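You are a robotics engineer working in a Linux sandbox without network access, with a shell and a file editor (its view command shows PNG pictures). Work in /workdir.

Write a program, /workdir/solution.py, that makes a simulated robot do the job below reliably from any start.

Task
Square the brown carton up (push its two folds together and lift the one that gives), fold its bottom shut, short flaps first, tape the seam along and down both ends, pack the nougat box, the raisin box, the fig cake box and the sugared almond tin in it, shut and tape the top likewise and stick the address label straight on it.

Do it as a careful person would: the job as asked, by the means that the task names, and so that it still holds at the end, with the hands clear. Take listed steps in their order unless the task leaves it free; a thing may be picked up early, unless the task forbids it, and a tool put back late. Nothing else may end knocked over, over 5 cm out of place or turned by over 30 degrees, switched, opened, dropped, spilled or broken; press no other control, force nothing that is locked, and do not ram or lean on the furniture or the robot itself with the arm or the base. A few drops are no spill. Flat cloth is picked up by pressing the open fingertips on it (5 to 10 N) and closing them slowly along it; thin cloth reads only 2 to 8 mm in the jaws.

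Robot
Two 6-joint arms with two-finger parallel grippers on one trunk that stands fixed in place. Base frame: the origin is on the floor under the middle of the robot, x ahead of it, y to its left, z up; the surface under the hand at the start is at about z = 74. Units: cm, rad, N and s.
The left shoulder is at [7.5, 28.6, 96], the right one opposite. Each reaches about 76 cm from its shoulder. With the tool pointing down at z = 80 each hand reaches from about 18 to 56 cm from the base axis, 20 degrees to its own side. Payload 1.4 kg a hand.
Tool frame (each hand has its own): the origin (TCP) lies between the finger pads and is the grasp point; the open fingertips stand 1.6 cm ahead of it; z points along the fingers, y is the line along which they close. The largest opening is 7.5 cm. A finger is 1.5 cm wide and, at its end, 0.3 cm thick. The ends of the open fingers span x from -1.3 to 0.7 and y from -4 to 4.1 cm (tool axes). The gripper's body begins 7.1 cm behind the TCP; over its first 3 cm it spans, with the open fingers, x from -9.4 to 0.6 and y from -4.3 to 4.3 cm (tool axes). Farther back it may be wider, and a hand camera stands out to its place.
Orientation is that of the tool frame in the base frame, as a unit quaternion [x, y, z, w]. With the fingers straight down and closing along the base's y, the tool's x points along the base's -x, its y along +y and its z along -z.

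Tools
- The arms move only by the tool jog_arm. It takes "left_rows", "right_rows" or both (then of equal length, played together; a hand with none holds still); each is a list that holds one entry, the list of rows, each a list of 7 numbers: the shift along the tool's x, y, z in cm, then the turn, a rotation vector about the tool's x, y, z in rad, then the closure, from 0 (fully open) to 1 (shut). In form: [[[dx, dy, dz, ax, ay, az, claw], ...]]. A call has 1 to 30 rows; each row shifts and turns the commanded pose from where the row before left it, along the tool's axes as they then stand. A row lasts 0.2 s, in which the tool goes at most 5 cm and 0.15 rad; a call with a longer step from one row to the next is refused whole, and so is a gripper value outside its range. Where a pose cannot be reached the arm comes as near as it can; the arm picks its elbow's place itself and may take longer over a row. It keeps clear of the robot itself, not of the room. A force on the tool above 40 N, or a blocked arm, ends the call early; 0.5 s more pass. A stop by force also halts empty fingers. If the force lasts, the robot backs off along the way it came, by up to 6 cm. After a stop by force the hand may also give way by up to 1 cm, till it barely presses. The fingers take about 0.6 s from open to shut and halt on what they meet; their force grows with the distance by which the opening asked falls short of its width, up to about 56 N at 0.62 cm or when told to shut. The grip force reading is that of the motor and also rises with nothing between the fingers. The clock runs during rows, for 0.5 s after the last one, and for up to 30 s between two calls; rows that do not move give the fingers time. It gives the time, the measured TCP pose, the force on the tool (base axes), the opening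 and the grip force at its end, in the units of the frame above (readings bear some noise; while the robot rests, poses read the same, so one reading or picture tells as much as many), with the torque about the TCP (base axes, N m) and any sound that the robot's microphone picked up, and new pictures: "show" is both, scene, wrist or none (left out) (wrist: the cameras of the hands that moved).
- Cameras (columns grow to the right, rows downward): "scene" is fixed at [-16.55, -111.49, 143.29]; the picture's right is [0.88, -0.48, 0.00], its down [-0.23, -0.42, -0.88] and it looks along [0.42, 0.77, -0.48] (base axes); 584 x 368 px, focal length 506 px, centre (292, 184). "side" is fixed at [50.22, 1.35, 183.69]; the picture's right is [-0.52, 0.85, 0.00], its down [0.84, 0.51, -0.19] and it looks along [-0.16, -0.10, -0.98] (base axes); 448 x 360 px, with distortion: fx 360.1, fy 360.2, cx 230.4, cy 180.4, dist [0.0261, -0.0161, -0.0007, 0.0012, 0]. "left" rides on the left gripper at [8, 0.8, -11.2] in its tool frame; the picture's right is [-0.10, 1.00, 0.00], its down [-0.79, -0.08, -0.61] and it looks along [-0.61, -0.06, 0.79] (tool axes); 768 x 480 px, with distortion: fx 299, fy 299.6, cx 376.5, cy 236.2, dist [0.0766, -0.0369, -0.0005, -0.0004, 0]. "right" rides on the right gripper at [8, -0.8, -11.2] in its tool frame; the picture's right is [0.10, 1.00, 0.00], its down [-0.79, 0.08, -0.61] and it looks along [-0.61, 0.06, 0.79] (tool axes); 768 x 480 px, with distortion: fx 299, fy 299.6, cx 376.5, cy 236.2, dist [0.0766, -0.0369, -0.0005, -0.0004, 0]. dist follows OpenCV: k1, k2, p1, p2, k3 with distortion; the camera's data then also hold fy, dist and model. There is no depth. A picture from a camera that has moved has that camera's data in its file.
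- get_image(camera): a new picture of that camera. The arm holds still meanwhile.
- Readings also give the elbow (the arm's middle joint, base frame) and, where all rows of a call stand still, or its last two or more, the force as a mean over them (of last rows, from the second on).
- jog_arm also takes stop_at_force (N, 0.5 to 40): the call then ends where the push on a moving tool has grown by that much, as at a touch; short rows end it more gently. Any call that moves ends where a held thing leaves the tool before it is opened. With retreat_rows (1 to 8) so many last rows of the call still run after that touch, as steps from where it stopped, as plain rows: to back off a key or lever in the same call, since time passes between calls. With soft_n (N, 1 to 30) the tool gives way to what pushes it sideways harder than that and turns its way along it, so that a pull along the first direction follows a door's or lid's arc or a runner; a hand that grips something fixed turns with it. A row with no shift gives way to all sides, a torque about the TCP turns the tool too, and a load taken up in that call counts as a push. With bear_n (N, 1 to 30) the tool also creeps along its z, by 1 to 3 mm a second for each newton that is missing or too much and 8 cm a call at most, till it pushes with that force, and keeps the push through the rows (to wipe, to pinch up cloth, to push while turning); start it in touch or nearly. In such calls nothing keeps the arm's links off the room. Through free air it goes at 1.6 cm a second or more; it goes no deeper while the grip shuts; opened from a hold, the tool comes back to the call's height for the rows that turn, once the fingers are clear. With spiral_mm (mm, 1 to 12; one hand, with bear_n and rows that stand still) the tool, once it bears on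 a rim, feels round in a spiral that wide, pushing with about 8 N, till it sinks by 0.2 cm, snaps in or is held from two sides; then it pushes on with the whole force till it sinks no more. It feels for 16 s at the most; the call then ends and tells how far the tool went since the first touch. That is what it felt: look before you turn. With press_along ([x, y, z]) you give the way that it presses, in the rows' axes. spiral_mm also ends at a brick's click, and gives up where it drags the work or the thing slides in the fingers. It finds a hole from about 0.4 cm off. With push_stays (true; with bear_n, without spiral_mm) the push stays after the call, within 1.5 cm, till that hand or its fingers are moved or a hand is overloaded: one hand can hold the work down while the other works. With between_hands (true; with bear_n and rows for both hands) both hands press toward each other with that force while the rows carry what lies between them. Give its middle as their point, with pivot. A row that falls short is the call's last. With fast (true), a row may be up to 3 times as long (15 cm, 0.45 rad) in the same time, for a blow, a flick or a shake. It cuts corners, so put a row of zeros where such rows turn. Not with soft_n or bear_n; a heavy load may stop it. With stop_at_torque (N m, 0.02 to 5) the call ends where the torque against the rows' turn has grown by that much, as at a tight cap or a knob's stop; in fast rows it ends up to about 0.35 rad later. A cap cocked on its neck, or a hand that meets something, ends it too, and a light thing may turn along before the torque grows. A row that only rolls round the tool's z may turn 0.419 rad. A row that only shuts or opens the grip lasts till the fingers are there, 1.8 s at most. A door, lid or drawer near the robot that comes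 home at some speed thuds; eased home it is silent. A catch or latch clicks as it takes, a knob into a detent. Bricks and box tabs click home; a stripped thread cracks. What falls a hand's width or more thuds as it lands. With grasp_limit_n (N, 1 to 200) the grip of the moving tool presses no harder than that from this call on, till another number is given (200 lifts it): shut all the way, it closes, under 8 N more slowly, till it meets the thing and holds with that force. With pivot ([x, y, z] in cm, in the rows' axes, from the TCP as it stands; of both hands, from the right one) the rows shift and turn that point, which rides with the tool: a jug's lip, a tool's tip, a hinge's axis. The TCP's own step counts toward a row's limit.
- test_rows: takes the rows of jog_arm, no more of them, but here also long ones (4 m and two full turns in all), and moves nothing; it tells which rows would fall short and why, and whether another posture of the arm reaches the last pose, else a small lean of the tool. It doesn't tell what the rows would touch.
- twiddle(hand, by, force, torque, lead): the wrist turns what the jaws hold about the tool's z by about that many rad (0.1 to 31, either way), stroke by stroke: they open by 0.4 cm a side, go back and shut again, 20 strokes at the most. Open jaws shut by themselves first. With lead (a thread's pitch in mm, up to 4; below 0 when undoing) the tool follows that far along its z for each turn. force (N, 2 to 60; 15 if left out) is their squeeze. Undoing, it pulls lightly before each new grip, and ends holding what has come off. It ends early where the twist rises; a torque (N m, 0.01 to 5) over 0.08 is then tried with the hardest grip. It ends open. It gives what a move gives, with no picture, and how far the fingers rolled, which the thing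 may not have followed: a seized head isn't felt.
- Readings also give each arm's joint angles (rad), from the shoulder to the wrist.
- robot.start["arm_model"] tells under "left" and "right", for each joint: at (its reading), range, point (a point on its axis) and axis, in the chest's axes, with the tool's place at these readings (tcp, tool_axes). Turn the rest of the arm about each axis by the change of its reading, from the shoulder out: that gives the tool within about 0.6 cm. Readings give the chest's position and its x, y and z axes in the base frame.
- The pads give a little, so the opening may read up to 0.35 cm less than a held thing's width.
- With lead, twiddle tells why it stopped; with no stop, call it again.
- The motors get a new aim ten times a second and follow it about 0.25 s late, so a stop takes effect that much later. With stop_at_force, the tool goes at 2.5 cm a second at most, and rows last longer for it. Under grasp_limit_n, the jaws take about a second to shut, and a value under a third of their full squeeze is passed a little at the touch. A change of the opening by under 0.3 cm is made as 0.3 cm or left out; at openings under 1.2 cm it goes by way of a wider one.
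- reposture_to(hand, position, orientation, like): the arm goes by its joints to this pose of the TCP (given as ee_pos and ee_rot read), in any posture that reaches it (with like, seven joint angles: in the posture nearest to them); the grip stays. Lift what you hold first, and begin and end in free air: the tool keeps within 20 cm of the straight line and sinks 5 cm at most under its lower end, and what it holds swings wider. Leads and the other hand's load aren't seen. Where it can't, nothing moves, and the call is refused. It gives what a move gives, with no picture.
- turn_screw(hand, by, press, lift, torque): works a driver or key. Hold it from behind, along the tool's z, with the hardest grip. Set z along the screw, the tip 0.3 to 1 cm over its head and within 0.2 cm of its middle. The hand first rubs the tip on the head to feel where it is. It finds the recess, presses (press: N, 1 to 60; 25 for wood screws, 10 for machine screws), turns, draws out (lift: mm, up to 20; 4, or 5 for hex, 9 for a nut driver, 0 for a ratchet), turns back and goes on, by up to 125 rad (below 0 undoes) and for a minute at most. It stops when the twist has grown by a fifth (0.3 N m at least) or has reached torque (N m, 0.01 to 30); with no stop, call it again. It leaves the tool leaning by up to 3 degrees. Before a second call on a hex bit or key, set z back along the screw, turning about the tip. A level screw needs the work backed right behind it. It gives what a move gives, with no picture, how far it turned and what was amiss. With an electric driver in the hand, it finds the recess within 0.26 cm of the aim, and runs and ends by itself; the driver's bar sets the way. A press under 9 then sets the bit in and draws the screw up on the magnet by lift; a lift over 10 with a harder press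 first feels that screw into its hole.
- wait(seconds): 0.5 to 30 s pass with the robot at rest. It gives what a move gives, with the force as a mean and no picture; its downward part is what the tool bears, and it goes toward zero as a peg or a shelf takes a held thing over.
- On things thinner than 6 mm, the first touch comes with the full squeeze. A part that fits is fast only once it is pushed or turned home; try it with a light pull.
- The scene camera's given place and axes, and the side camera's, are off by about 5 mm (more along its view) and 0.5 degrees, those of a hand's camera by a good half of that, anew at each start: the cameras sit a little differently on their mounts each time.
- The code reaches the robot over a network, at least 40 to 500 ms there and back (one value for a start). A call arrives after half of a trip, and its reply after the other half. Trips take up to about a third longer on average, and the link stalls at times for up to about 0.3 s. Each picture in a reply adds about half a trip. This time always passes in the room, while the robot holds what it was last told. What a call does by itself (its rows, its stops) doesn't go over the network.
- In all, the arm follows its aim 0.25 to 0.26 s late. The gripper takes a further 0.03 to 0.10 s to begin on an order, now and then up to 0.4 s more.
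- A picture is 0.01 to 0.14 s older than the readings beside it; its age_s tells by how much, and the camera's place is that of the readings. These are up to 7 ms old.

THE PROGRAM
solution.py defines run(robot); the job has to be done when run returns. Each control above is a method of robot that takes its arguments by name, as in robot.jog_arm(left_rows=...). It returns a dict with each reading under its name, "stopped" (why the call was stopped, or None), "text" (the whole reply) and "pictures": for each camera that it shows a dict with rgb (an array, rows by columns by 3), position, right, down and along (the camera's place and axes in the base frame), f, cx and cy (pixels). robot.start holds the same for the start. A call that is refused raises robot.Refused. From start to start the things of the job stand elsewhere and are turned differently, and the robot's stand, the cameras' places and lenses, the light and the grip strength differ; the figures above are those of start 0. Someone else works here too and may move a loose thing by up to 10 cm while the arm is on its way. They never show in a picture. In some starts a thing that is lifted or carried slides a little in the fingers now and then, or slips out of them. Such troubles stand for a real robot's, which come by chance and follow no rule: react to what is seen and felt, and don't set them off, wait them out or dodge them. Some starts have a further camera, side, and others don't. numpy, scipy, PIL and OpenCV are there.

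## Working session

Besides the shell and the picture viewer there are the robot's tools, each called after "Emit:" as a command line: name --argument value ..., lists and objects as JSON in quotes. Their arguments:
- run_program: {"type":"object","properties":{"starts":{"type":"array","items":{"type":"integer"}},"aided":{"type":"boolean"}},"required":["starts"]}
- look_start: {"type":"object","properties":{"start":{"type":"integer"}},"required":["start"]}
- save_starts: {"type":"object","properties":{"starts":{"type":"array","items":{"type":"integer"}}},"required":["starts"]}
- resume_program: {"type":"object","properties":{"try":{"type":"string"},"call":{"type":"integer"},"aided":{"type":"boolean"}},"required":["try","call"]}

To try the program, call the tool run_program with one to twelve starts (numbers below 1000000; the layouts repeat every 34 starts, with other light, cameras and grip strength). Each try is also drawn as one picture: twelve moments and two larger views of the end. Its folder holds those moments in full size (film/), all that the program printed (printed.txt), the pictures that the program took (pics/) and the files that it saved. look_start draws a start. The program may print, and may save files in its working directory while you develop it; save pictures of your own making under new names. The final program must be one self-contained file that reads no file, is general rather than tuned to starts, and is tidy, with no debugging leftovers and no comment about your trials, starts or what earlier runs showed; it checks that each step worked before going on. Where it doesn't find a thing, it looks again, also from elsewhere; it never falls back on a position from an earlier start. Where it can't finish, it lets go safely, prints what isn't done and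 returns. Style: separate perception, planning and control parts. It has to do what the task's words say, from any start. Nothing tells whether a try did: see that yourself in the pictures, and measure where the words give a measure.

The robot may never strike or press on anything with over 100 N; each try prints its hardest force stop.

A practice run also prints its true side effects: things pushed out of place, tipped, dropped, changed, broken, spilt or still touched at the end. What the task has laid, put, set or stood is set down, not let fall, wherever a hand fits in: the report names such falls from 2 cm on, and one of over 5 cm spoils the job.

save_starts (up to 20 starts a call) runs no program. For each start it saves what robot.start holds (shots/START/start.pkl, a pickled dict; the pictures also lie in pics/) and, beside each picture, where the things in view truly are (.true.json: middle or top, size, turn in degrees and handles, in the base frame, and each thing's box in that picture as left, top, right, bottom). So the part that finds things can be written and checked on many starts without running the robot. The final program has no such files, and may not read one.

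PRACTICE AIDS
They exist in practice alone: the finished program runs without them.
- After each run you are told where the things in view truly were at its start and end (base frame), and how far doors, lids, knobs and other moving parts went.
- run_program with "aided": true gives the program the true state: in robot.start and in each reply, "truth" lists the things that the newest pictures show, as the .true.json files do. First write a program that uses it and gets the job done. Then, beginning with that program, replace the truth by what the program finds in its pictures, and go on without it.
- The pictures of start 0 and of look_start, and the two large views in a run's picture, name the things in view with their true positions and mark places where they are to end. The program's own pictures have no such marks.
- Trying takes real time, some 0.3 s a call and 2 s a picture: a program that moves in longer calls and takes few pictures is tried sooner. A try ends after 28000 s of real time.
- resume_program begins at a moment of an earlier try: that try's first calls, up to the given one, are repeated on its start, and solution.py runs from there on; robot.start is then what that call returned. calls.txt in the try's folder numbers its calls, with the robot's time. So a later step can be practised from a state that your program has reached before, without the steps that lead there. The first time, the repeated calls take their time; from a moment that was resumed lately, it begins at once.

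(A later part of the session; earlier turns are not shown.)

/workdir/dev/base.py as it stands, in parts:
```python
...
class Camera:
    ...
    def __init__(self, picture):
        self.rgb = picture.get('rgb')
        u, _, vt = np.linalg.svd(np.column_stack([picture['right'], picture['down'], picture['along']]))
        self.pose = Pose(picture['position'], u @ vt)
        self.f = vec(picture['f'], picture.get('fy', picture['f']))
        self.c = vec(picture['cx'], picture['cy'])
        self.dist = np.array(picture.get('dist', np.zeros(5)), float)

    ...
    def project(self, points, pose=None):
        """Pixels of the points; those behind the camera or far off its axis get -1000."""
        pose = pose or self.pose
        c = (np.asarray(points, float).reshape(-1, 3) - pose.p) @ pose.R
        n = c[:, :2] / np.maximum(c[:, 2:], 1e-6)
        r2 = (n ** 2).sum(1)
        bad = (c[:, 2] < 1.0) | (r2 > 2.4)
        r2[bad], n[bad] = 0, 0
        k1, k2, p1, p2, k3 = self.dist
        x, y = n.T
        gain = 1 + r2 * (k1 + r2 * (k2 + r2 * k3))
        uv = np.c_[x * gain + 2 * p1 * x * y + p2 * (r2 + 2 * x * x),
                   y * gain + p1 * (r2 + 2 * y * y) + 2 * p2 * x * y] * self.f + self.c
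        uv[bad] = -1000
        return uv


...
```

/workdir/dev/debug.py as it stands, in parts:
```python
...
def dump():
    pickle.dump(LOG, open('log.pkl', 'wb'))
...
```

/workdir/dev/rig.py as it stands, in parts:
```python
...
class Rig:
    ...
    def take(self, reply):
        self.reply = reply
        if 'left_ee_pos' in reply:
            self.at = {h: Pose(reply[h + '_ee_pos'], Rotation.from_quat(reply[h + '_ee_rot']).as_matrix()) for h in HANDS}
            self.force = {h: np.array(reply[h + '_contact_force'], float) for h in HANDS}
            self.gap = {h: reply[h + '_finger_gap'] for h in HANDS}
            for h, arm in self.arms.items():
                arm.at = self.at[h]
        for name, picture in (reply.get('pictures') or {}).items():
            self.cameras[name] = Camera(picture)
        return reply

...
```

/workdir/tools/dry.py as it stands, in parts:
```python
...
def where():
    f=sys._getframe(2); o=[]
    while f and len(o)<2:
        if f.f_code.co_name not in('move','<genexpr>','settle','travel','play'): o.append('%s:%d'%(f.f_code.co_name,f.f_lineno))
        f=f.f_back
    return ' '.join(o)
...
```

View /workdir/view/a.png

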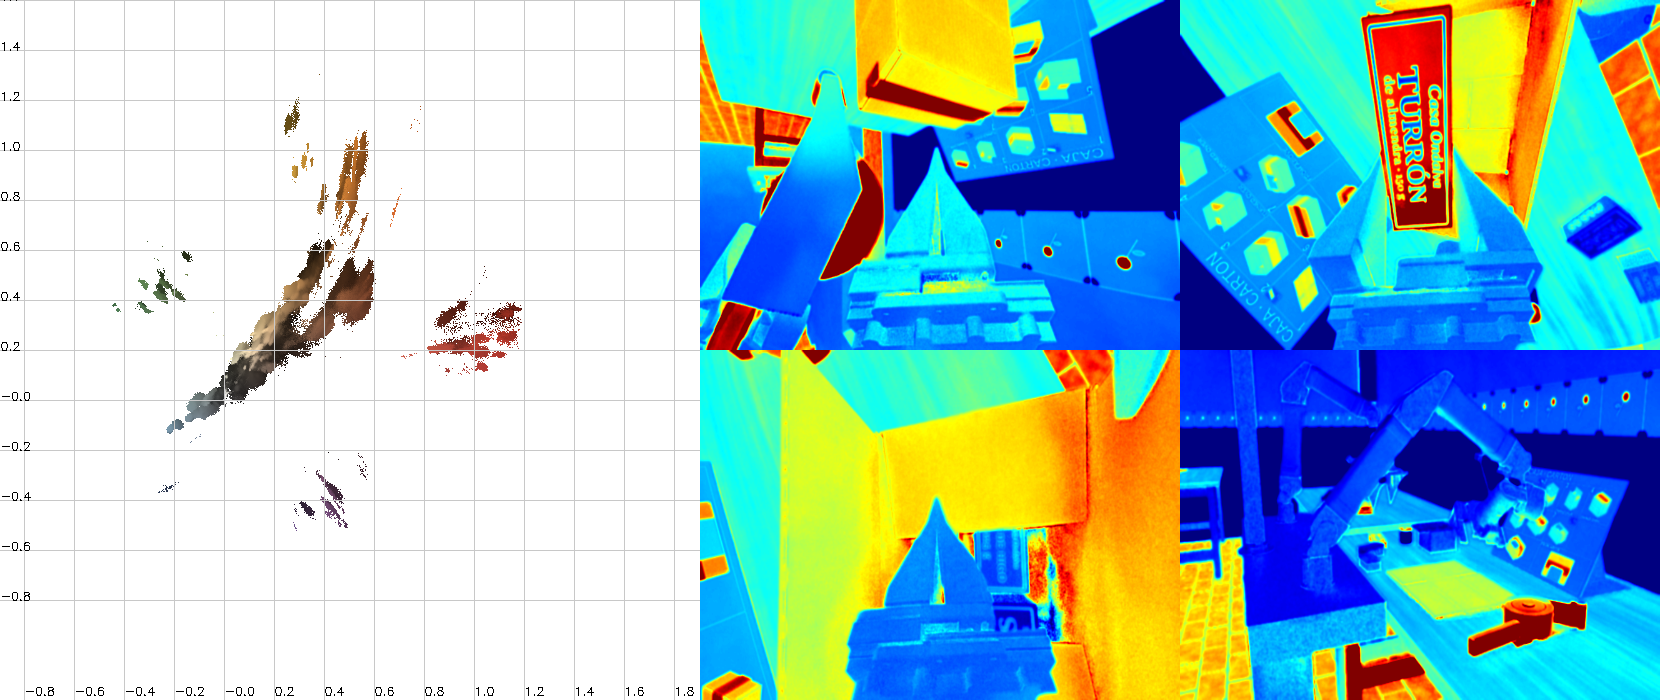

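```bash
cd /workdir; cat > src/a_geometry.py <<'E'
"""Squares a flat carton up, folds and tapes its bottom, packs four goods in it, shuts and tapes it and labels it."""
import math

import cv2
import numpy as np
from scipy import ndimage
from scipy.spatial.transform import Rotation

# ======================================================================================================================
# Geometry (cm; degrees, save for joint angles and rotation vectors)
# ======================================================================================================================
X, Y, Z = np.eye(3)
TABLE = 74.0
HANDS = ('left', 'right')


def vec(*a):
    return np.array(a, float)


def norm(v):
    return np.linalg.norm(v, axis=-1)


def unit(v):
    v = np.asarray(v, float)
    return v / np.maximum(norm(v), 1e-9)[..., None]


def cos_sin(degrees):
    return math.cos(math.radians(degrees)), math.sin(math.radians(degrees))


def from_rotvec(v):
    return cv2.Rodrigues(np.array(v, float))[0]


def rotvec(R):
    return Rotation.from_matrix(R).as_rotvec()


def rot(axis, degrees):
    return from_rotvec(axis * math.radians(degrees))


def wrap(degrees, period=360.0):
    return (degrees + period / 2) % period - period / 2


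def heading(v):
    return math.degrees(math.atan2(v[1], v[0]))


def ramp(v, low, high):
    return np.clip((v - low) / (high - low), 0, 1)


def aim(z, x_hint):
    """Orientation with the given z axis and its x axis as near to the hint as can be."""
    z = unit(z)
    x = unit(x_hint - z * (x_hint @ z))
    return np.column_stack([x, np.cross(z, x), z])


def down(yaw=0.0, tilt=0.0):
    """Tool facing yaw with the fingers down, then swung forward by tilt."""
    return rot(Z, yaw) @ rot(Y, -tilt) @ np.diag([-1.0, 1.0, -1.0])


class Pose:
    """A rigid transform."""

    def __init__(self, p=(0, 0, 0), R=None):
        self.p = np.array(p, float)
        self.R = np.eye(3) if R is None else R

    def __matmul__(self, other):
        if isinstance(other, Pose):
            return Pose(self.R @ other.p + self.p, self.R @ other.R)
        return np.asarray(other, float) @ self.R.T + self.p

    @property
    def yaw(self):
        return heading(self.R[:, 0])

    def inv(self):
        return Pose(-self.R.T @ self.p, self.R.T)

    def shifted(self, d):
        return Pose(self.p + d, self.R)

    def ahead(self, distance):
        return self.shifted(self.R[:, 2] * distance)

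    def spun(self, degrees):
        """Turned about its own z axis."""
        return Pose(self.p, self.R @ rot(Z, degrees))

    def nudged(self, v):
        """Shifted by v[:3] and turned about its origin by the rotation vector v[3:], both in the outer axes."""
        return Pose(self.p + v[:3], from_rotvec(v[3:]) @ self.R)

    def toward(self, other, t):
        return Pose(self.p + (other.p - self.p) * t, self.R @ from_rotvec(rotvec(self.R.T @ other.R) * t))

    def gap(self, other):
        """Distance (cm) and angle (rad) to another pose."""
        return norm(other.p - self.p), norm(rotvec(self.R.T @ other.R))


def on_table(x, y, yaw=0.0):
    return Pose((x, y, TABLE), rot(Z, yaw))


def unit_prism(sides):
    """Face normals and offsets of a box or drum that spans -1 to 1, and its edges: their ends and their two faces."""
    turn = np.arange(sides) * 2 * math.pi / sides
    reach = math.sqrt(2) if sides == 4 else 1.0
    corners = reach * np.c_[np.cos(turn - math.pi / sides), np.sin(turn - math.pi / sides), 0 * turn]
    normals = np.r_[np.c_[np.cos(turn), np.sin(turn), 0 * turn], [Z, -Z]]
    ends, faces = [], []
    for i, (a, b) in enumerate(zip(corners, np.roll(corners, -1, 0))):
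        ends += [(a + Z, b + Z), (a - Z, b - Z), (b - Z, b + Z)]
        faces += [(i, sides), (i, sides + 1), (i, (i + 1) % sides)]
    return normals, np.r_[np.full(sides, reach * math.cos(math.pi / sides)), 1, 1], np.array(ends), np.array(faces)


BOX, DRUM = unit_prism(4), unit_prism(16)


class Block:
    """A box or an upright drum, with the name of its colour if it is to be looked for."""

    def __init__(self, pose, size, paint=None, form=BOX):
        self.pose, self.half, self.paint, self.form = pose, np.array(size, float) / 2, paint, form

    def local(self, points):
        return (points - self.pose.p) @ self.pose.R

    def distance(self, points):
        d = abs(self.local(points)) - self.half
        return norm(np.maximum(d, 0)) + np.minimum(d.max(-1), 0)

    def entry(self, eye, points):
        """Where the rays from the eye through the points enter it, as a share of the way to them; inf if they miss."""
        normals, offsets = self.form[:2]
        start = self.local(eye) / self.half
        closing = (self.local(points) / self.half - start) @ normals.T
        share = (offsets - normals @ start) / np.where(abs(closing) < 1e-9, 1e-9, closing)
        enter, leave = np.where(closing < -1e-9, share, 0).max(1), np.where(closing < -1e-9, np.inf, share).min(1)
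        return np.where(enter < leave, enter, np.inf)
E
cat > src/b_arms.py <<'E'


# ======================================================================================================================
# The arms' build
# ======================================================================================================================
ARM_BASE = {'left': vec(6, 30, 96), 'right': vec(6, -30, 96)}
UPPER_ARM, FOREARM, FOREARM_BEND = 26.4, math.hypot(24.5, 6.0), math.atan2(6.0, 24.5)
JOINT_LOW = vec(-2.58, -1.53, 0.04, -1.53, -1.53, -2.05)
JOINT_HIGH = vec(2.58, 2.05, 3.05, 1.53, 1.53, 2.05)
JOINT_STIFFNESS = vec(80, 80, 80, 10, 10, 10) * 100
WRIST = vec(-4.4, 0, -16.63)
TIP = vec(-0.25, 0, 1.6)
FULL_GAP = 7.5


def solve_arm(hand, pose):
    """Joint angles (yaw, three pitches, side swing, roll) for a tool pose, and their least margin to a limit."""
    base = ARM_BASE[hand]
    wrist = pose @ WRIST
    yaw = math.atan2(wrist[1] - base[1], wrist[0] - base[0])
    c, s = math.cos(yaw), math.sin(yaw)
    M = np.array([[c, s, 0], [-s, c, 0], [0, 0, 1]]) @ pose.R * (-1, 1, -1)
    pitch, roll = math.atan2(M[0, 2], M[2, 2]), math.atan2(M[1, 0], M[1, 1])
    swing = -math.asin(min(max(M[1, 2], -1), 1))
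    r = math.hypot(*(wrist - base)[:2]) - 2 + 7.4 * math.sin(pitch)
    h = wrist[2] - base[2] + 7.4 * math.cos(pitch)
    span = math.hypot(r, h)
    bend = math.acos(min(max((span ** 2 - UPPER_ARM ** 2 - FOREARM ** 2) / (2 * UPPER_ARM * FOREARM), -1), 1))
    lean = math.atan2(r, h) - math.atan2(FOREARM * math.sin(bend), UPPER_ARM + FOREARM * math.cos(bend))
    elbow = bend + FOREARM_BEND
    q = vec(yaw, lean, elbow, (pitch - lean - elbow + 2 * math.pi) % (2 * math.pi) - math.pi, swing, roll)
    return q, min((q - JOINT_LOW).min(), (JOINT_HIGH - q).min(), (UPPER_ARM + FOREARM - 0.3 - span) / 10)


def joint_axes(hand, q):
    """Axes of the six joints, a point on each, and the tool's pose."""
    R = from_rotvec(Z * q[0])
    side, out = R[:, 1], R[:, 0]
    shoulder = ARM_BASE[hand] + 2 * out
    elbow = shoulder + UPPER_ARM * (out * math.sin(q[1]) + Z * math.cos(q[1]))
    a = q[1] + q[2] - FOREARM_BEND
    joint4 = elbow + FOREARM * (out * math.sin(a) + Z * math.cos(a))
    R = R @ from_rotvec(Y * (q[1] + q[2] + q[3] - math.pi))
    wrist, swing_axis = joint4 - 7.4 * R[:, 2], R[:, 0]
    R = R @ from_rotvec(X * q[4]) @ from_rotvec(Z * q[5])
    return (np.array([Z, side, side, side, swing_axis, R[:, 2]]),
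            np.array([ARM_BASE[hand], shoulder, elbow, joint4, wrist, wrist]), Pose(wrist, R * (-1, 1, -1)) @ Pose(-WRIST))


def tool_pose(hand, q):
    return joint_axes(hand, q)[2]


def turns(axis, angles):
    """Rotation matrices about a base axis (0, 1 or 2) for many angles."""
    i, j = (axis + 1) % 3, (axis + 2) % 3
    R = np.zeros((len(angles), 3, 3))
    R[:, axis, axis], R[:, i, i], R[:, j, j] = 1, np.cos(angles), np.cos(angles)
    R[:, j, i], R[:, i, j] = np.sin(angles), -np.sin(angles)
    return R


def hand_balls(gap):
    """Balls (x, y, z, radius, in tool axes) that cover the gripper and, last, its camera."""
    finger = [(-0.25, 0.15, 1.1, 0.6), (-0.4, 0.3, -0.3, 0.9), (-2, 0.3, -0.6, 0.7), (-0.6, 0.6, -2.6, 1.1),
              (-3.6, 0.6, -2.6, 1.0), (-0.7, 1.0, -5.2, 1.3), (-3.5, 1.0, -5.2, 1.3), (-6, 0.9, -4.7, 1.2), (-8.4, 1.0, -6, 1.2)]
    body = [(x, y, -8.3, 1.7) for x in (-0.9, -4.4, -7.9) for y in (-2.9, 0, 2.9)]
    rest = [(-4.4, 0, -12, 3.1), (0.5, 0, -12.3, 1.2), (4.2, 0, -12.3, 1.2), (8.4, 0, -12, 2.1)]
    fingers = [(x, side * (y + gap / 2), z, r) for x, y, z, r in finger for side in (1, -1)]
    return np.array([(-4.4, 0, -10, 3.0)] + fingers + body + rest, float)


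def arm_balls(hand, q, own):
    """Centres (n, m, 3) and radii (m) of balls that cover what rides on the tool and the arm, for n postures."""
    q = np.atleast_2d(q)
    R = turns(2, q[:, 0])
    out = R[:, :, 0]
    way = lambda a: out * np.sin(a)[:, None] + Z * np.cos(a)[:, None]
    elbow = ARM_BASE[hand] + 2 * out + UPPER_ARM * way(q[:, 1])
    joint4 = elbow + FOREARM * way(q[:, 1] + q[:, 2] - FOREARM_BEND)
    R = R @ turns(1, q[:, 1:4].sum(1) - math.pi)
    wrist = joint4 - 7.4 * R[:, :, 2]
    links = [wrist, wrist + 5.6 * R[:, :, 0], joint4, 0.7 * joint4 + 0.3 * elbow, 0.4 * joint4 + 0.6 * elbow, elbow]
    R = R @ turns(0, q[:, 4]) @ turns(2, q[:, 5]) * (-1, 1, -1)
    tool = wrist[:, None] + (own[:, :3] - WRIST) @ R.transpose(0, 2, 1)
    return np.concatenate([tool, np.stack(links, 1)], 1), np.r_[own[:, 3], 4.2, 4.2, 5.2, 3.6, 3.8, 5.0]


def arm_blocks(hand, tool, gap):
    """Blocks that cover an arm, for what it hides in a picture."""
    _, shoulder, elbow, joint4, wrist, _ = joint_axes(hand, solve_arm(hand, tool)[0])[1]
    links = [(ARM_BASE[hand] - 10 * Z, shoulder, 9), (shoulder, elbow, 9), (elbow, joint4, 9), (joint4, wrist, 9),
             (wrist, tool @ vec(-4.4, 0, -11), 7)]
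    blocks = [Block(Pose((a + b) / 2, aim(b - a, X + 0.1 * Y)), (d, d, norm(b - a) + 6), form=DRUM) for a, b, d in links]
    parts = [((-4.4, 0, -8.2), (10.4, 10.4, 3.2))]
    for x, z, wide, thick, long in ((-0.6, 0.4, 2.4, 0.9, 2.6), (-1.6, -2, 4.4, 1.7, 2.4), (-3.8, -5, 9, 2.7, 3.8)):
        parts += [((x, side * (gap + thick - 0.1) / 2, z), (wide, thick, long)) for side in (1, -1)]
    return blocks + [Block(tool @ Pose(at), size) for at, size in parts]
E
cat > src/c_shapes.py <<'E'


# ======================================================================================================================
# The things' shapes
# ======================================================================================================================
LENGTH, WIDTH, HEIGHT, FLAP, BOARD = 22.0, 15.0, 9.6, 7.5, 0.35
HINGE_DROP = 0.4
GOODS = {'nougat box': ((13.0, 5.2, 2.4), 'red'), 'fig cake box': ((8.0, 5.0, 3.0), 'green'),
         'raisin box': ((8.5, 5.0, 3.6), 'purple'), 'sugared almond tin': ((5.2, 5.2, 5.8), 'tin')}
LABEL, FEEDER = (11.4, 7.6), (11.8, 12.0, 7.5)


def carton_blocks(middle, shear=0.0, upper=(0, 0, 0, 0), lower=(0, 0, 0, 0)):
    """Walls and flaps about the carton's middle (x along it); flaps at +x, +y, -x and -y, their angles inward."""
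    c, s = cos_sin(shear)
    blocks = []
    for i in range(4):
        long = i % 2
        spine = Pose(vec(-s, c, 0) * WIDTH / 2, rot(Z, 90)) if long else Pose(X * LENGTH / 2, rot(Z, shear))
        wall = middle.spun(180 * (i // 2)) @ spine @ Pose(X * BOARD / 2)
        span, height = (LENGTH, HEIGHT) if long else (WIDTH, HEIGHT - 2 * HINGE_DROP)
        blocks.append(Block(wall, (BOARD, span, height), 'brown'))
        for side, angles in ((1, upper), (-1, lower)):
            hinge = wall @ Pose(Z * side * height / 2, rot(Y, -side * angles[i]))
            blocks.append(Block(hinge @ Pose(Z * side * FLAP / 2), (BOARD, span - (0 if long else 1.0), FLAP), 'brown'))
    return blocks


def lying(frame, shear):
    """The middle of the carton that lies on a long wall; the frame stands under that wall's right fold, x along it."""
    c, s = cos_sin(shear)
    return frame @ Pose((0, (LENGTH - WIDTH * s) / 2, BOARD + WIDTH * c / 2), np.array([Z, X, Y]))


def goods_blocks(name, foot):
    size, paint = GOODS[name]
    return [Block(foot @ Pose(Z * size[2] / 2), size, paint, DRUM if paint == 'tin' else BOX)]


def label_blocks(middle):
    return [Block(middle, (*LABEL, 0.02), 'white')]


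def feeder_blocks(foot):
    """The feeder with its label, from the table under the label's middle; the label comes out along -x."""
    return [Block(foot @ Pose((2.6, 0, FEEDER[2] / 2 - 0.02)), FEEDER, 'dark'), *label_blocks(foot @ Pose(Z * FEEDER[2]))]


def gun_blocks(roller):
    """The tape gun about its roller's middle: x from the handle to the roller, y to the blade's side."""
    return [Block(roller @ Pose((-10.3, 6.2, 0)), (11, 11, 4.8), 'reel', DRUM),
            Block(roller @ Pose((-22.3, 4.4, 0)), (11.6, 2.4, 4.4), 'red')]
E
cat > src/d_vision.py <<'E'


# ======================================================================================================================
# Perception: pictures, and shapes fitted to their edges
# ======================================================================================================================
TABLE_TINT = vec(0.155, 0.25, 5.1)
PAINTS = {
    'brown': lambda a, b, v: (ramp(a + b, 0.48, 0.68), ramp(b - 1.3 * a, -0.2, -0.08), ramp(a, 0.1, 0.2)),
    'tape': lambda a, b, v: (ramp(b, 0.6, 0.8), ramp(a, 0.33, 0.43), ramp(v, 3.4, 3.8)),
    'reel': lambda a, b, v: (ramp(a + b, 0.9, 1.25), ramp(a, 0.3, 0.42)),
    'red': lambda a, b, v: (ramp(a - b, 0.2, 0.55), ramp(b, -0.15, 0.0)),
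    'purple': lambda a, b, v: (ramp(a - b, 0.1, 0.5), ramp(b, 0.1, -0.15)),
    'green': lambda a, b, v: (ramp(b - a, 0.2, 0.5), ramp(a, 0.12, -0.1)),
    'tin': lambda a, b, v: (np.maximum(ramp(b - a, 0.25, 0.55) * ramp(a, 0.05, 0.15) * ramp(a, 0.44, 0.36),
                                       ramp(b, 0.0, -0.25) * ramp(a, 0.12, -0.05)),),
    'white': lambda a, b, v: (ramp(v, 4.4, 5.1), ramp(a + b, 0.36, 0.22)),
    'dark': lambda a, b, v: (ramp(v, 4.75, 4.25), ramp(abs(a) + abs(b), 0.5, 0.3)),
}
PRINTED = ('red', 'purple', 'green', 'tin', 'white')


class View:
    """A picture with its camera's model and given pose, and the colours in it."""

    def __init__(self, name, picture):
        self.name = name
        u, _, vt = np.linalg.svd(np.column_stack([picture['right'], picture['down'], picture['along']]))
        self.pose = Pose(picture['position'], u @ vt)
        self.f = vec(picture['f'], picture.get('fy', picture['f']))
        self.c = vec(picture['cx'], picture['cy'])
        self.dist = np.array(picture.get('dist', np.zeros(5)), float)
        log = np.log(cv2.GaussianBlur(np.asarray(picture['rgb'], np.float32), (0, 0), 0.8) + 4)
        self.tint = np.dstack([log[..., 0] - log[..., 1], log[..., 1] - log[..., 2], log.mean(2)])
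        self.size = vec(*log.shape[1::-1])
        self.cast, self.paints, self.arms, self.arm_depth = np.zeros(3), {}, [], None

    def project(self, points, pose):
        """Pixels of the points; those behind the camera or far off its axis get -1000."""
        c = (points - pose.p) @ pose.R
        n = c[..., :2] / np.maximum(c[..., 2:], 1e-6)
        bad = (c[..., 2] < 1.0) | ((n ** 2).sum(-1) > 2.4)
        n[bad] = 0
        k1, k2, p1, p2, k3 = self.dist
        x, y = n[..., 0], n[..., 1]
        r2 = x * x + y * y
        gain = 1 + r2 * (k1 + r2 * (k2 + r2 * k3))
        uv = np.stack([x * gain + 2 * p1 * x * y + p2 * (r2 + 2 * x * x),
                       y * gain + p1 * (r2 + 2 * y * y) + 2 * p2 * x * y], -1) * self.f + self.c
        uv[bad] = -1000
        return uv

    def rays(self, uv, pose):
        K = np.array([[self.f[0], 0, self.c[0]], [0, self.f[1], self.c[1]], [0, 0, 1]])
        n = cv2.undistortPoints(np.array(uv, float).reshape(-1, 1, 2), K, self.dist).reshape(-1, 2)
        return unit(np.c_[n, np.ones(len(n))] @ pose.R.T)

    def inside(self, uv, border=4):
        return ((uv > border) & (uv < self.size - 1 - border)).all(-1)

    def paint(self, name):
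        """How surely each pixel has that colour, from 0 to 1; print on it is filled in."""
        if name not in self.paints:
            share = np.minimum.reduce(PAINTS[name](*np.moveaxis(self.tint - self.cast, 2, 0))).astype(np.float32)
            if name in PRINTED:
                share = cv2.morphologyEx(share, cv2.MORPH_CLOSE, np.ones((7, 7) if self.name in HANDS else (3, 3), np.uint8))
            self.paints[name] = share
        return self.paints[name]

    def hidden(self, uv, distance):
        """Whether an arm may stand at these pixels, nearer than the distance."""
        cell = 6
        if self.arm_depth is None:
            grid = np.stack(np.meshgrid(*(np.arange(cell / 2, n + cell, cell) for n in self.size)), -1)
            ahead = self.pose.p + self.rays(grid, self.pose)
            depth = np.min([np.full(len(ahead), np.inf)] + [block.entry(self.pose.p, ahead) for block in self.arms], 0)
            self.arm_depth = ndimage.minimum_filter(depth.reshape(grid.shape[:2]), 2)
        at = (np.clip(uv, 0, self.size - 1) / cell).astype(int)
        return self.arm_depth[at[..., 1], at[..., 0]] < distance


def pick(image, uv):
    """The image's values at the pixels."""
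    flat = uv.reshape(-1, 2).astype(np.float32)
    rows = np.resize(flat, (len(flat) // 1024 + 1, 1024, 2))
    values = cv2.remap(image, rows, None, cv2.INTER_LINEAR, borderMode=cv2.BORDER_REPLICATE)
    return values.reshape(-1, *image.shape[2:])[:len(flat)].reshape(*uv.shape[:-1], *image.shape[2:])


class Outline:
    """Short pieces of the painted blocks' edges that show from an eye; the outer ones have another colour beyond them."""

    def __init__(self, blocks, eye):
        pieces = [(i, *piece) for i, block in enumerate(blocks) if block.paint for piece in self.pieces(block, eye)]
        self.owner, self.ends, outer = (np.array(column) for column in zip(*pieces))
        ends = self.place(blocks)
        middle = ends.mean(1)
        across = unit(np.cross(ends[:, 1] - ends[:, 0], middle - eye))
        centres = np.array([block.pose.p for block in blocks])[self.owner]
        outward = across * np.sign(((middle - centres) * across).sum(1))[:, None]
        distance = norm(middle - eye)
        shown = np.min([block.entry(eye, middle) for block in blocks], 0) > 1 - 0.25 / distance
        paints = np.array([block.paint or '' for block in blocks])[self.owner]
        beyond = middle + outward * (0.2 + 0.004 * distance[:, None])
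        for block in blocks:
            outer &= (paints != block.paint) | np.isinf(block.entry(eye, beyond))
        self.owner, self.ends, self.outer, self.outward, self.paints = (
            column[shown] for column in (self.owner, self.ends, outer, outward, paints))

    @staticmethod
    def pieces(block, eye):
        normals, offsets, ends, faces = block.form
        facing = (normals @ (block.local(eye) / block.half) > offsets)[faces].sum(1)
        creased = block.half.min() > 0.5 and block.form is BOX
        for (a, b), count in zip(ends * block.half, facing):
            if norm(b - a) > 0.6 and (count == 1 or count == 2 and creased):
                cuts = np.linspace(a, b, math.ceil(norm(b - a) / (2.2 if block.half.max() > 6.6 else 1.3)) + 1)
                for piece in zip(cuts, cuts[1:]):
                    yield piece, count == 1

    def place(self, blocks):
        R, p = np.array([block.pose.R for block in blocks]), np.array([block.pose.p for block in blocks])
        return self.ends @ R[self.owner].transpose(0, 2, 1) + p[self.owner, None]


class Edges:
    """For each piece of outline in a view: how the unknowns move it across itself, and the likeliest edges beside it."""
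    CHOICES = 4

    def __init__(self, view, scenes, step, widest):
        """scenes: the blocks and the camera's pose as they are thought to be, then with each unknown changed by step."""
        blocks, pose = scenes[0]
        outline = Outline(blocks, pose.p)
        points = outline.place(blocks)
        ends, middle = view.project(points, pose), points.mean(1)
        uv, along, distance = ends.mean(1), ends[:, 1] - ends[:, 0], norm(middle - pose.p)
        normal = unit(along[:, ::-1] * (1, -1))
        normal *= np.sign(((view.project(middle + 0.1 * outline.outward, pose) - view.project(middle, pose)) * normal).sum(1))[:, None]
        moved = np.array([view.project(outline.place(b), p).mean(1) for b, p in scenes[1:]]) - uv
        keep = view.inside(ends).all(1) & ~view.hidden(uv, distance + 1) & (norm(along) > 1.5) & (abs(moved) < 200).all((0, 2))
        self.slope = ((moved * normal).sum(-1).T / step)[keep]
        self.uv, self.along, self.normal, self.distance, self.outer, self.paints, self.owner = (
            column[keep] for column in (uv, along, normal, distance, outline.outer, outline.paints, outline.owner))
        self.noise = np.hypot(1.0, 0.15 * view.f[0] / self.distance)
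        self.weight = np.minimum(norm(self.along) / 9, 1) * np.where(self.outer, 1, 0.5)
        self.offsets, self.strengths = np.zeros((2, keep.sum(), self.CHOICES))
        if keep.any():
            self.scan(view, np.minimum(widest * norm(self.slope), 90) + 4 * self.noise)

    def scan(self, view, reach):
        offsets = np.arange(-math.ceil(reach.max()) - 4.0, math.ceil(reach.max()) + 5)
        line = self.uv[:, None] + self.normal[:, None] * offsets[:, None]
        grid = line[:, :, None] + self.along[:, None, None] * np.linspace(-0.4, 0.4, 5)[:, None]
        share = np.zeros(line.shape[:2])
        for paint in set(self.paints):
            share[self.paints == paint] = pick(view.paint(paint), grid[self.paints == paint]).mean(2)
        change = lambda profile: ndimage.gaussian_filter1d(profile, 1.2, axis=1, order=1) * 3.6
        shade = abs(change(pick(view.tint, grid)[..., 2].mean(2))) * ndimage.maximum_filter1d(share, 5, axis=1)
        strength = np.where(self.outer[:, None], np.tanh(-2 * change(share)) * 0.8 + np.tanh(shade / 0.15) * 0.2, np.tanh(shade / 0.15))
        strength *= view.inside(line) & ~view.hidden(line, self.distance[:, None] + 1) & (abs(offsets) < reach[:, None])
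        before, here, after = strength[:, :-2], strength[:, 1:-1], strength[:, 2:]
        peaks = np.where((here > before) & (here >= after) & (here > 0.12), here, 0)
        best = np.argsort(-peaks * (1 - 0.3 * abs(offsets[1:-1]) / reach[:, None]), 1)[:, :self.CHOICES]
        fine = offsets[1:-1] + 0.5 * (after - before) / np.maximum(2 * here - before - after, 1e-6)
        self.offsets, self.strengths = np.take_along_axis(fine, best, 1), np.take_along_axis(peaks, best, 1)

    def matches(self, guesses, window):
        """For each guess and piece: the offset of the edge that suits it best, and how well that does (0 to 1)."""
        fit = self.strengths * np.exp(-0.5 * ((self.offsets - (guesses @ self.slope.T)[..., None]) / window[:, None]) ** 2)
        best = fit.argmax(-1)
        return self.offsets[np.arange(len(window)), best], np.take_along_axis(fit, best[..., None], -1)[..., 0]


class Fit:
    """The unknowns of a scene that best explain the edges in some views, with their covariance and the evidence."""

    def __init__(self, views, scene, mean, cov, starts=48):
        """scene(unknowns) gives the blocks and the pose of each view's camera; mean and cov are what is known before."""
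        root, random = np.linalg.cholesky(cov), np.random.default_rng(0)
        state, step, n = np.zeros(len(mean)), 0.02, len(mean)
        for widest, count in ((2.6, starts), (0.8, starts // 4), (0.1, 1)):
            scenes = [scene(mean + root @ (state + d)) for d in np.r_[[np.zeros(n)], step * np.eye(n)]]
            self.edges = [Edges(view, [(blocks, poses[i]) for blocks, poses in scenes], step, widest) for i, view in enumerate(views)]
            guesses = random.normal(size=(count, n)) * widest / 2.6 * np.linspace(0, 1.4, count)[:, None]
            for blur in widest * vec(0.2, 0.14, 0.09, 0.06, 0.035, 0.02, 0.01, 0, 0):
                information, pull, scores = self.terms(guesses, blur)
                guesses = np.linalg.solve(information, (pull - state)[..., None])[..., 0]
            information, _, scores = self.terms(guesses, 0)
            scores -= 0.5 * norm(guesses + state) ** 2
            best = scores.argmax()
            state = state + guesses[best]
        self.mean, self.score, self.surprise = mean + root @ state, scores[best], abs(state).max()
        self.cov = root @ np.linalg.inv(np.eye(n) + (information[best] - np.eye(n)) / 4) @ root.T
        self.found = [e.matches(guesses[best][None], 1.5 * e.noise)[1][0] for e in self.edges]

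    def terms(self, guesses, blur):
        """The normal equations and the score of each guess, with the edges matched within a window that wide."""
        count, n = guesses.shape
        information, pull, scores = np.tile(np.eye(n), (count, 1, 1)), np.zeros((count, n)), np.zeros(count)
        for e in self.edges:
            window = np.hypot(e.noise, blur * norm(e.slope))
            offsets, fit = e.matches(guesses, window)
            weight = fit * e.weight / window ** 2
            information += (e.slope.T * weight[:, None]) @ e.slope
            pull += (weight * offsets) @ e.slope
            scores += fit @ e.weight
        return information, pull, scores

    def support(self):
        """How much of the outer outline was found, and what share that is of what should show."""
        found = sum(f[e.outer] @ e.weight[e.outer] for e, f in zip(self.edges, self.found))
        return found, found / max(sum(e.weight[e.outer].sum() for e in self.edges), 1e-6)
E
cat > tools/vis.py <<'E'
import sys,json,glob,pickle,time,os
os.environ.setdefault('OPENBLAS_NUM_THREADS','1')
for _f in sorted(glob.glob('/workdir/src/[a-e]_*.py')): exec(compile(open(_f).read(),_f,'exec'))
np.set_printoptions(precision=2,suppress=True,linewidth=200)
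def rundir(n,s='*'): return glob.glob('/workdir/runs/%03d_start%s'%(int(n),s))[0]
def tool_of(r,h): return Pose(r[h+'_ee_pos'],Rotation.from_quat(r[h+'_ee_rot']).as_matrix())
def load(path,reply):
    p=json.load(open(path+'.json')); p['rgb']=cv2.imread(path+'.png')[:,:,::-1].copy()
    v=View(path.split('_')[-1],p); v.rgb=p['rgb']
    v.arms=[b for h in HANDS for b in arm_blocks(h,tool_of(reply,h),reply[h+'_finger_gap'])]
    return v
def things(s):
    T={}
    for f in glob.glob('/workdir/shots/%d/pics/*.true.json'%s):
        j=json.load(open(f))
        for t in (j if isinstance(j,list) else j['things']): T[t['name']]=t
    return T
def draw(view,e,found=None,scale=1,hid=True):
    im=cv2.resize(view.rgb[:,:,::-1],None,fx=scale,fy=scale,interpolation=cv2.INTER_CUBIC)
    if hid:
        g=np.stack(np.meshgrid(np.arange(im.shape[1]),np.arange(im.shape[0])),-1)/scale
        m=view.hidden(g,np.median(e.distance) if len(e.distance) else 200); im[m,0]=np.minimum(im[m,0].astype(int)+70,255)
    for i,(u,a,o) in enumerate(zip(e.uv,e.along,e.outer)):
        f=1 if found is None else found[i]
        col=((0,255,0) if o else (255,255,0)) if f>0.35 else ((0,0,255) if o else (255,0,255))
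        cv2.line(im,*[tuple((((u+k*a+0.5)*scale-0.5)*16).round().astype(int).tolist()) for k in (-.3,.3)],col,1,cv2.LINE_AA,4)
    return im
def sheet(ims,cols,s=1,path='/workdir/view/a.png'):
    w,h=int(ims[0].shape[1]*s),int(ims[0].shape[0]*s)
    ims=[cv2.resize(i,(w,h),interpolation=cv2.INTER_AREA) for i in ims]
    while len(ims)%cols: ims.append(ims[0]*0)
    cv2.imwrite(path,np.vstack([np.hstack(ims[i:i+cols]) for i in range(0,len(ims),cols)]))
def text(im,s): cv2.putText(im,s,(4,20),0,.7,(0,255,255),2); return im
E
cat > tools/cal1.py <<'E'
exec(open('/workdir/tools/vis.py').read())
T=things(8)
blocks=carton_blocks(lying(on_table(44.7,-15.5),88),88)+feeder_blocks(on_table(55.2,23))+gun_blocks(Pose((46.1,-43.6,76.9),rot(Z,10))@Pose((13.5,-6.4,0)))
for n in GOODS: blocks+=goods_blocks(n,on_table(*T[n]['centre'][:2],T[n]['yaw']))
out=[];ims=[]
for s in sys.argv[1].split(','):
    d=rundir(96,s); L=pickle.load(open(d+'/log.pkl','rb'))
    for r in L[:int(sys.argv[2])]:
        for h in r['cams']:
            if h not in HANDS: continue
            v=load('%s/c%03d_%s'%(d,r['call'],h),r); tool=tool_of(r,h); mount=tool.inv()@v.pose
            t=time.time()
            f=Fit([v],lambda x:(blocks,[tool.nudged(x)@mount]),np.zeros(6),np.diag([.8]*3+[.06]*3)**2)
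            out.append(dict(s=s,h=h,call=r['call'],tool=(tool.p,tool.R),x=f.mean,cov=f.cov,sup=f.support(),q=r[h+'_joint angles']))
            if len(sys.argv)>3: print(s,h[0],r['call'],f.mean[:3],np.degrees(f.mean[3:]),np.sqrt(np.diag(f.cov))*([1]*3+[57]*3),np.round(f.support(),2),'%.1f'%(time.time()-t))
            ims.append(draw(v,f.edges[0],f.found[0]))
sheet(ims[:4],2); pickle.dump(out,open('/tmp/cal.pkl','wb'))
E
python3 tools/cal1.py 76 16 v
```

```text
Traceback (most recent call last):
  File "/workdir/tools/cal1.py", line 11, in <module>
    v=load('%s/c%03d_%s'%(d,r['call'],h),r); tool=tool_of(r,h); mount=tool.inv()@v.pose
  File "<string>", line 10, in load
  File "<string>", line 6, in tool_of
KeyError: 'left_ee_pos'
```

View /workdir/view/a.png

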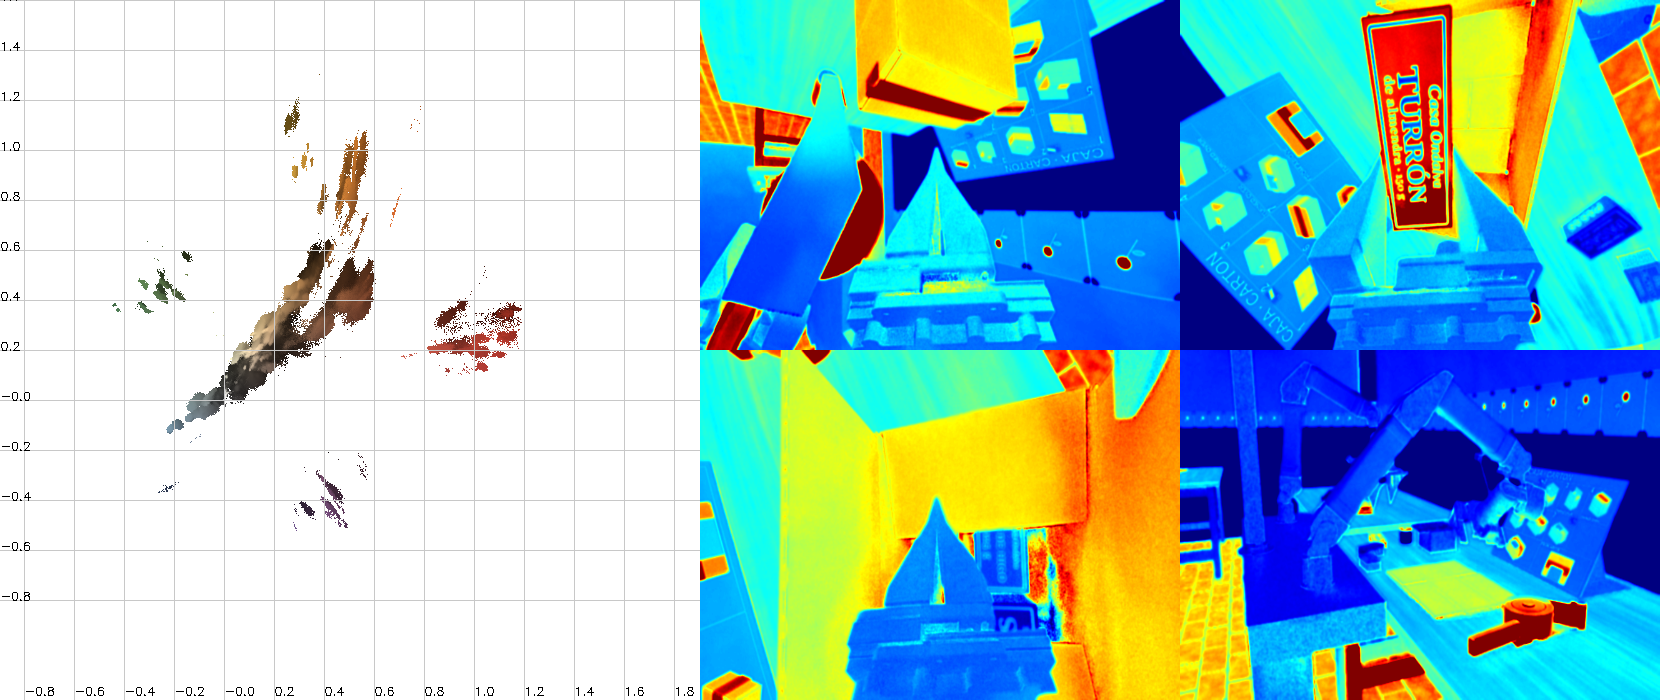

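```bash
cd /workdir; cat >> tools/vis.py <<'E'
def log_of(d):
    L=pickle.load(open(d+'/log.pkl','rb')); last={}
    for r in L:
        for k,v in last.items(): r.setdefault(k,v)
        last={k:v for k,v in r.items() if k.startswith(HANDS)}
    return L
E
sed -i "s|L=pickle.load(open(d+'/log.pkl','rb'))|L=log_of(d)|" tools/cal1.py; python3 tools/cal1.py 76 16 v
```

```text
76 r 3 [-0.18 -0.59 -1.17] [-0.68  3.06 -0.5 ] [0.19 0.26 0.28 0.33 0.43 0.27] [59.85  0.67] 0.1
76 l 5 [ 0.63  1.   -0.4 ] [0.13 2.34 0.96] [0.36 0.15 0.24 0.31 0.59 0.26] [74.89  0.69] 0.1
76 r 8 [ 1.34  0.4  -0.4 ] [1.55 4.15 0.47] [0.19 0.15 0.15 0.21 0.33 0.19] [99.43  0.57] 0.1
76 l 10 [-0.28  0.39  0.1 ] [0.52 2.61 0.4 ] [0.21 0.1  0.14 0.16 0.49 0.12] [126.94   0.68] 0.1
76 r 12 [ 0.43 -0.01  0.04] [-3.1   2.56 -0.28] [0.33 0.3  0.31 0.79 0.71 0.32] [55.29  0.58] 0.1
76 l 14 [ 0.06 -0.06  0.62] [-1.01  1.95 -0.03] [0.17 0.13 0.17 0.27 0.44 0.23] [99.14  0.72] 0.1
76 r 16 [ 0.43 -0.58 -0.53] [-1.79  3.51 -0.4 ] [0.16 0.15 0.11 0.29 0.57 0.19] [61.7   0.55] 0.1
```

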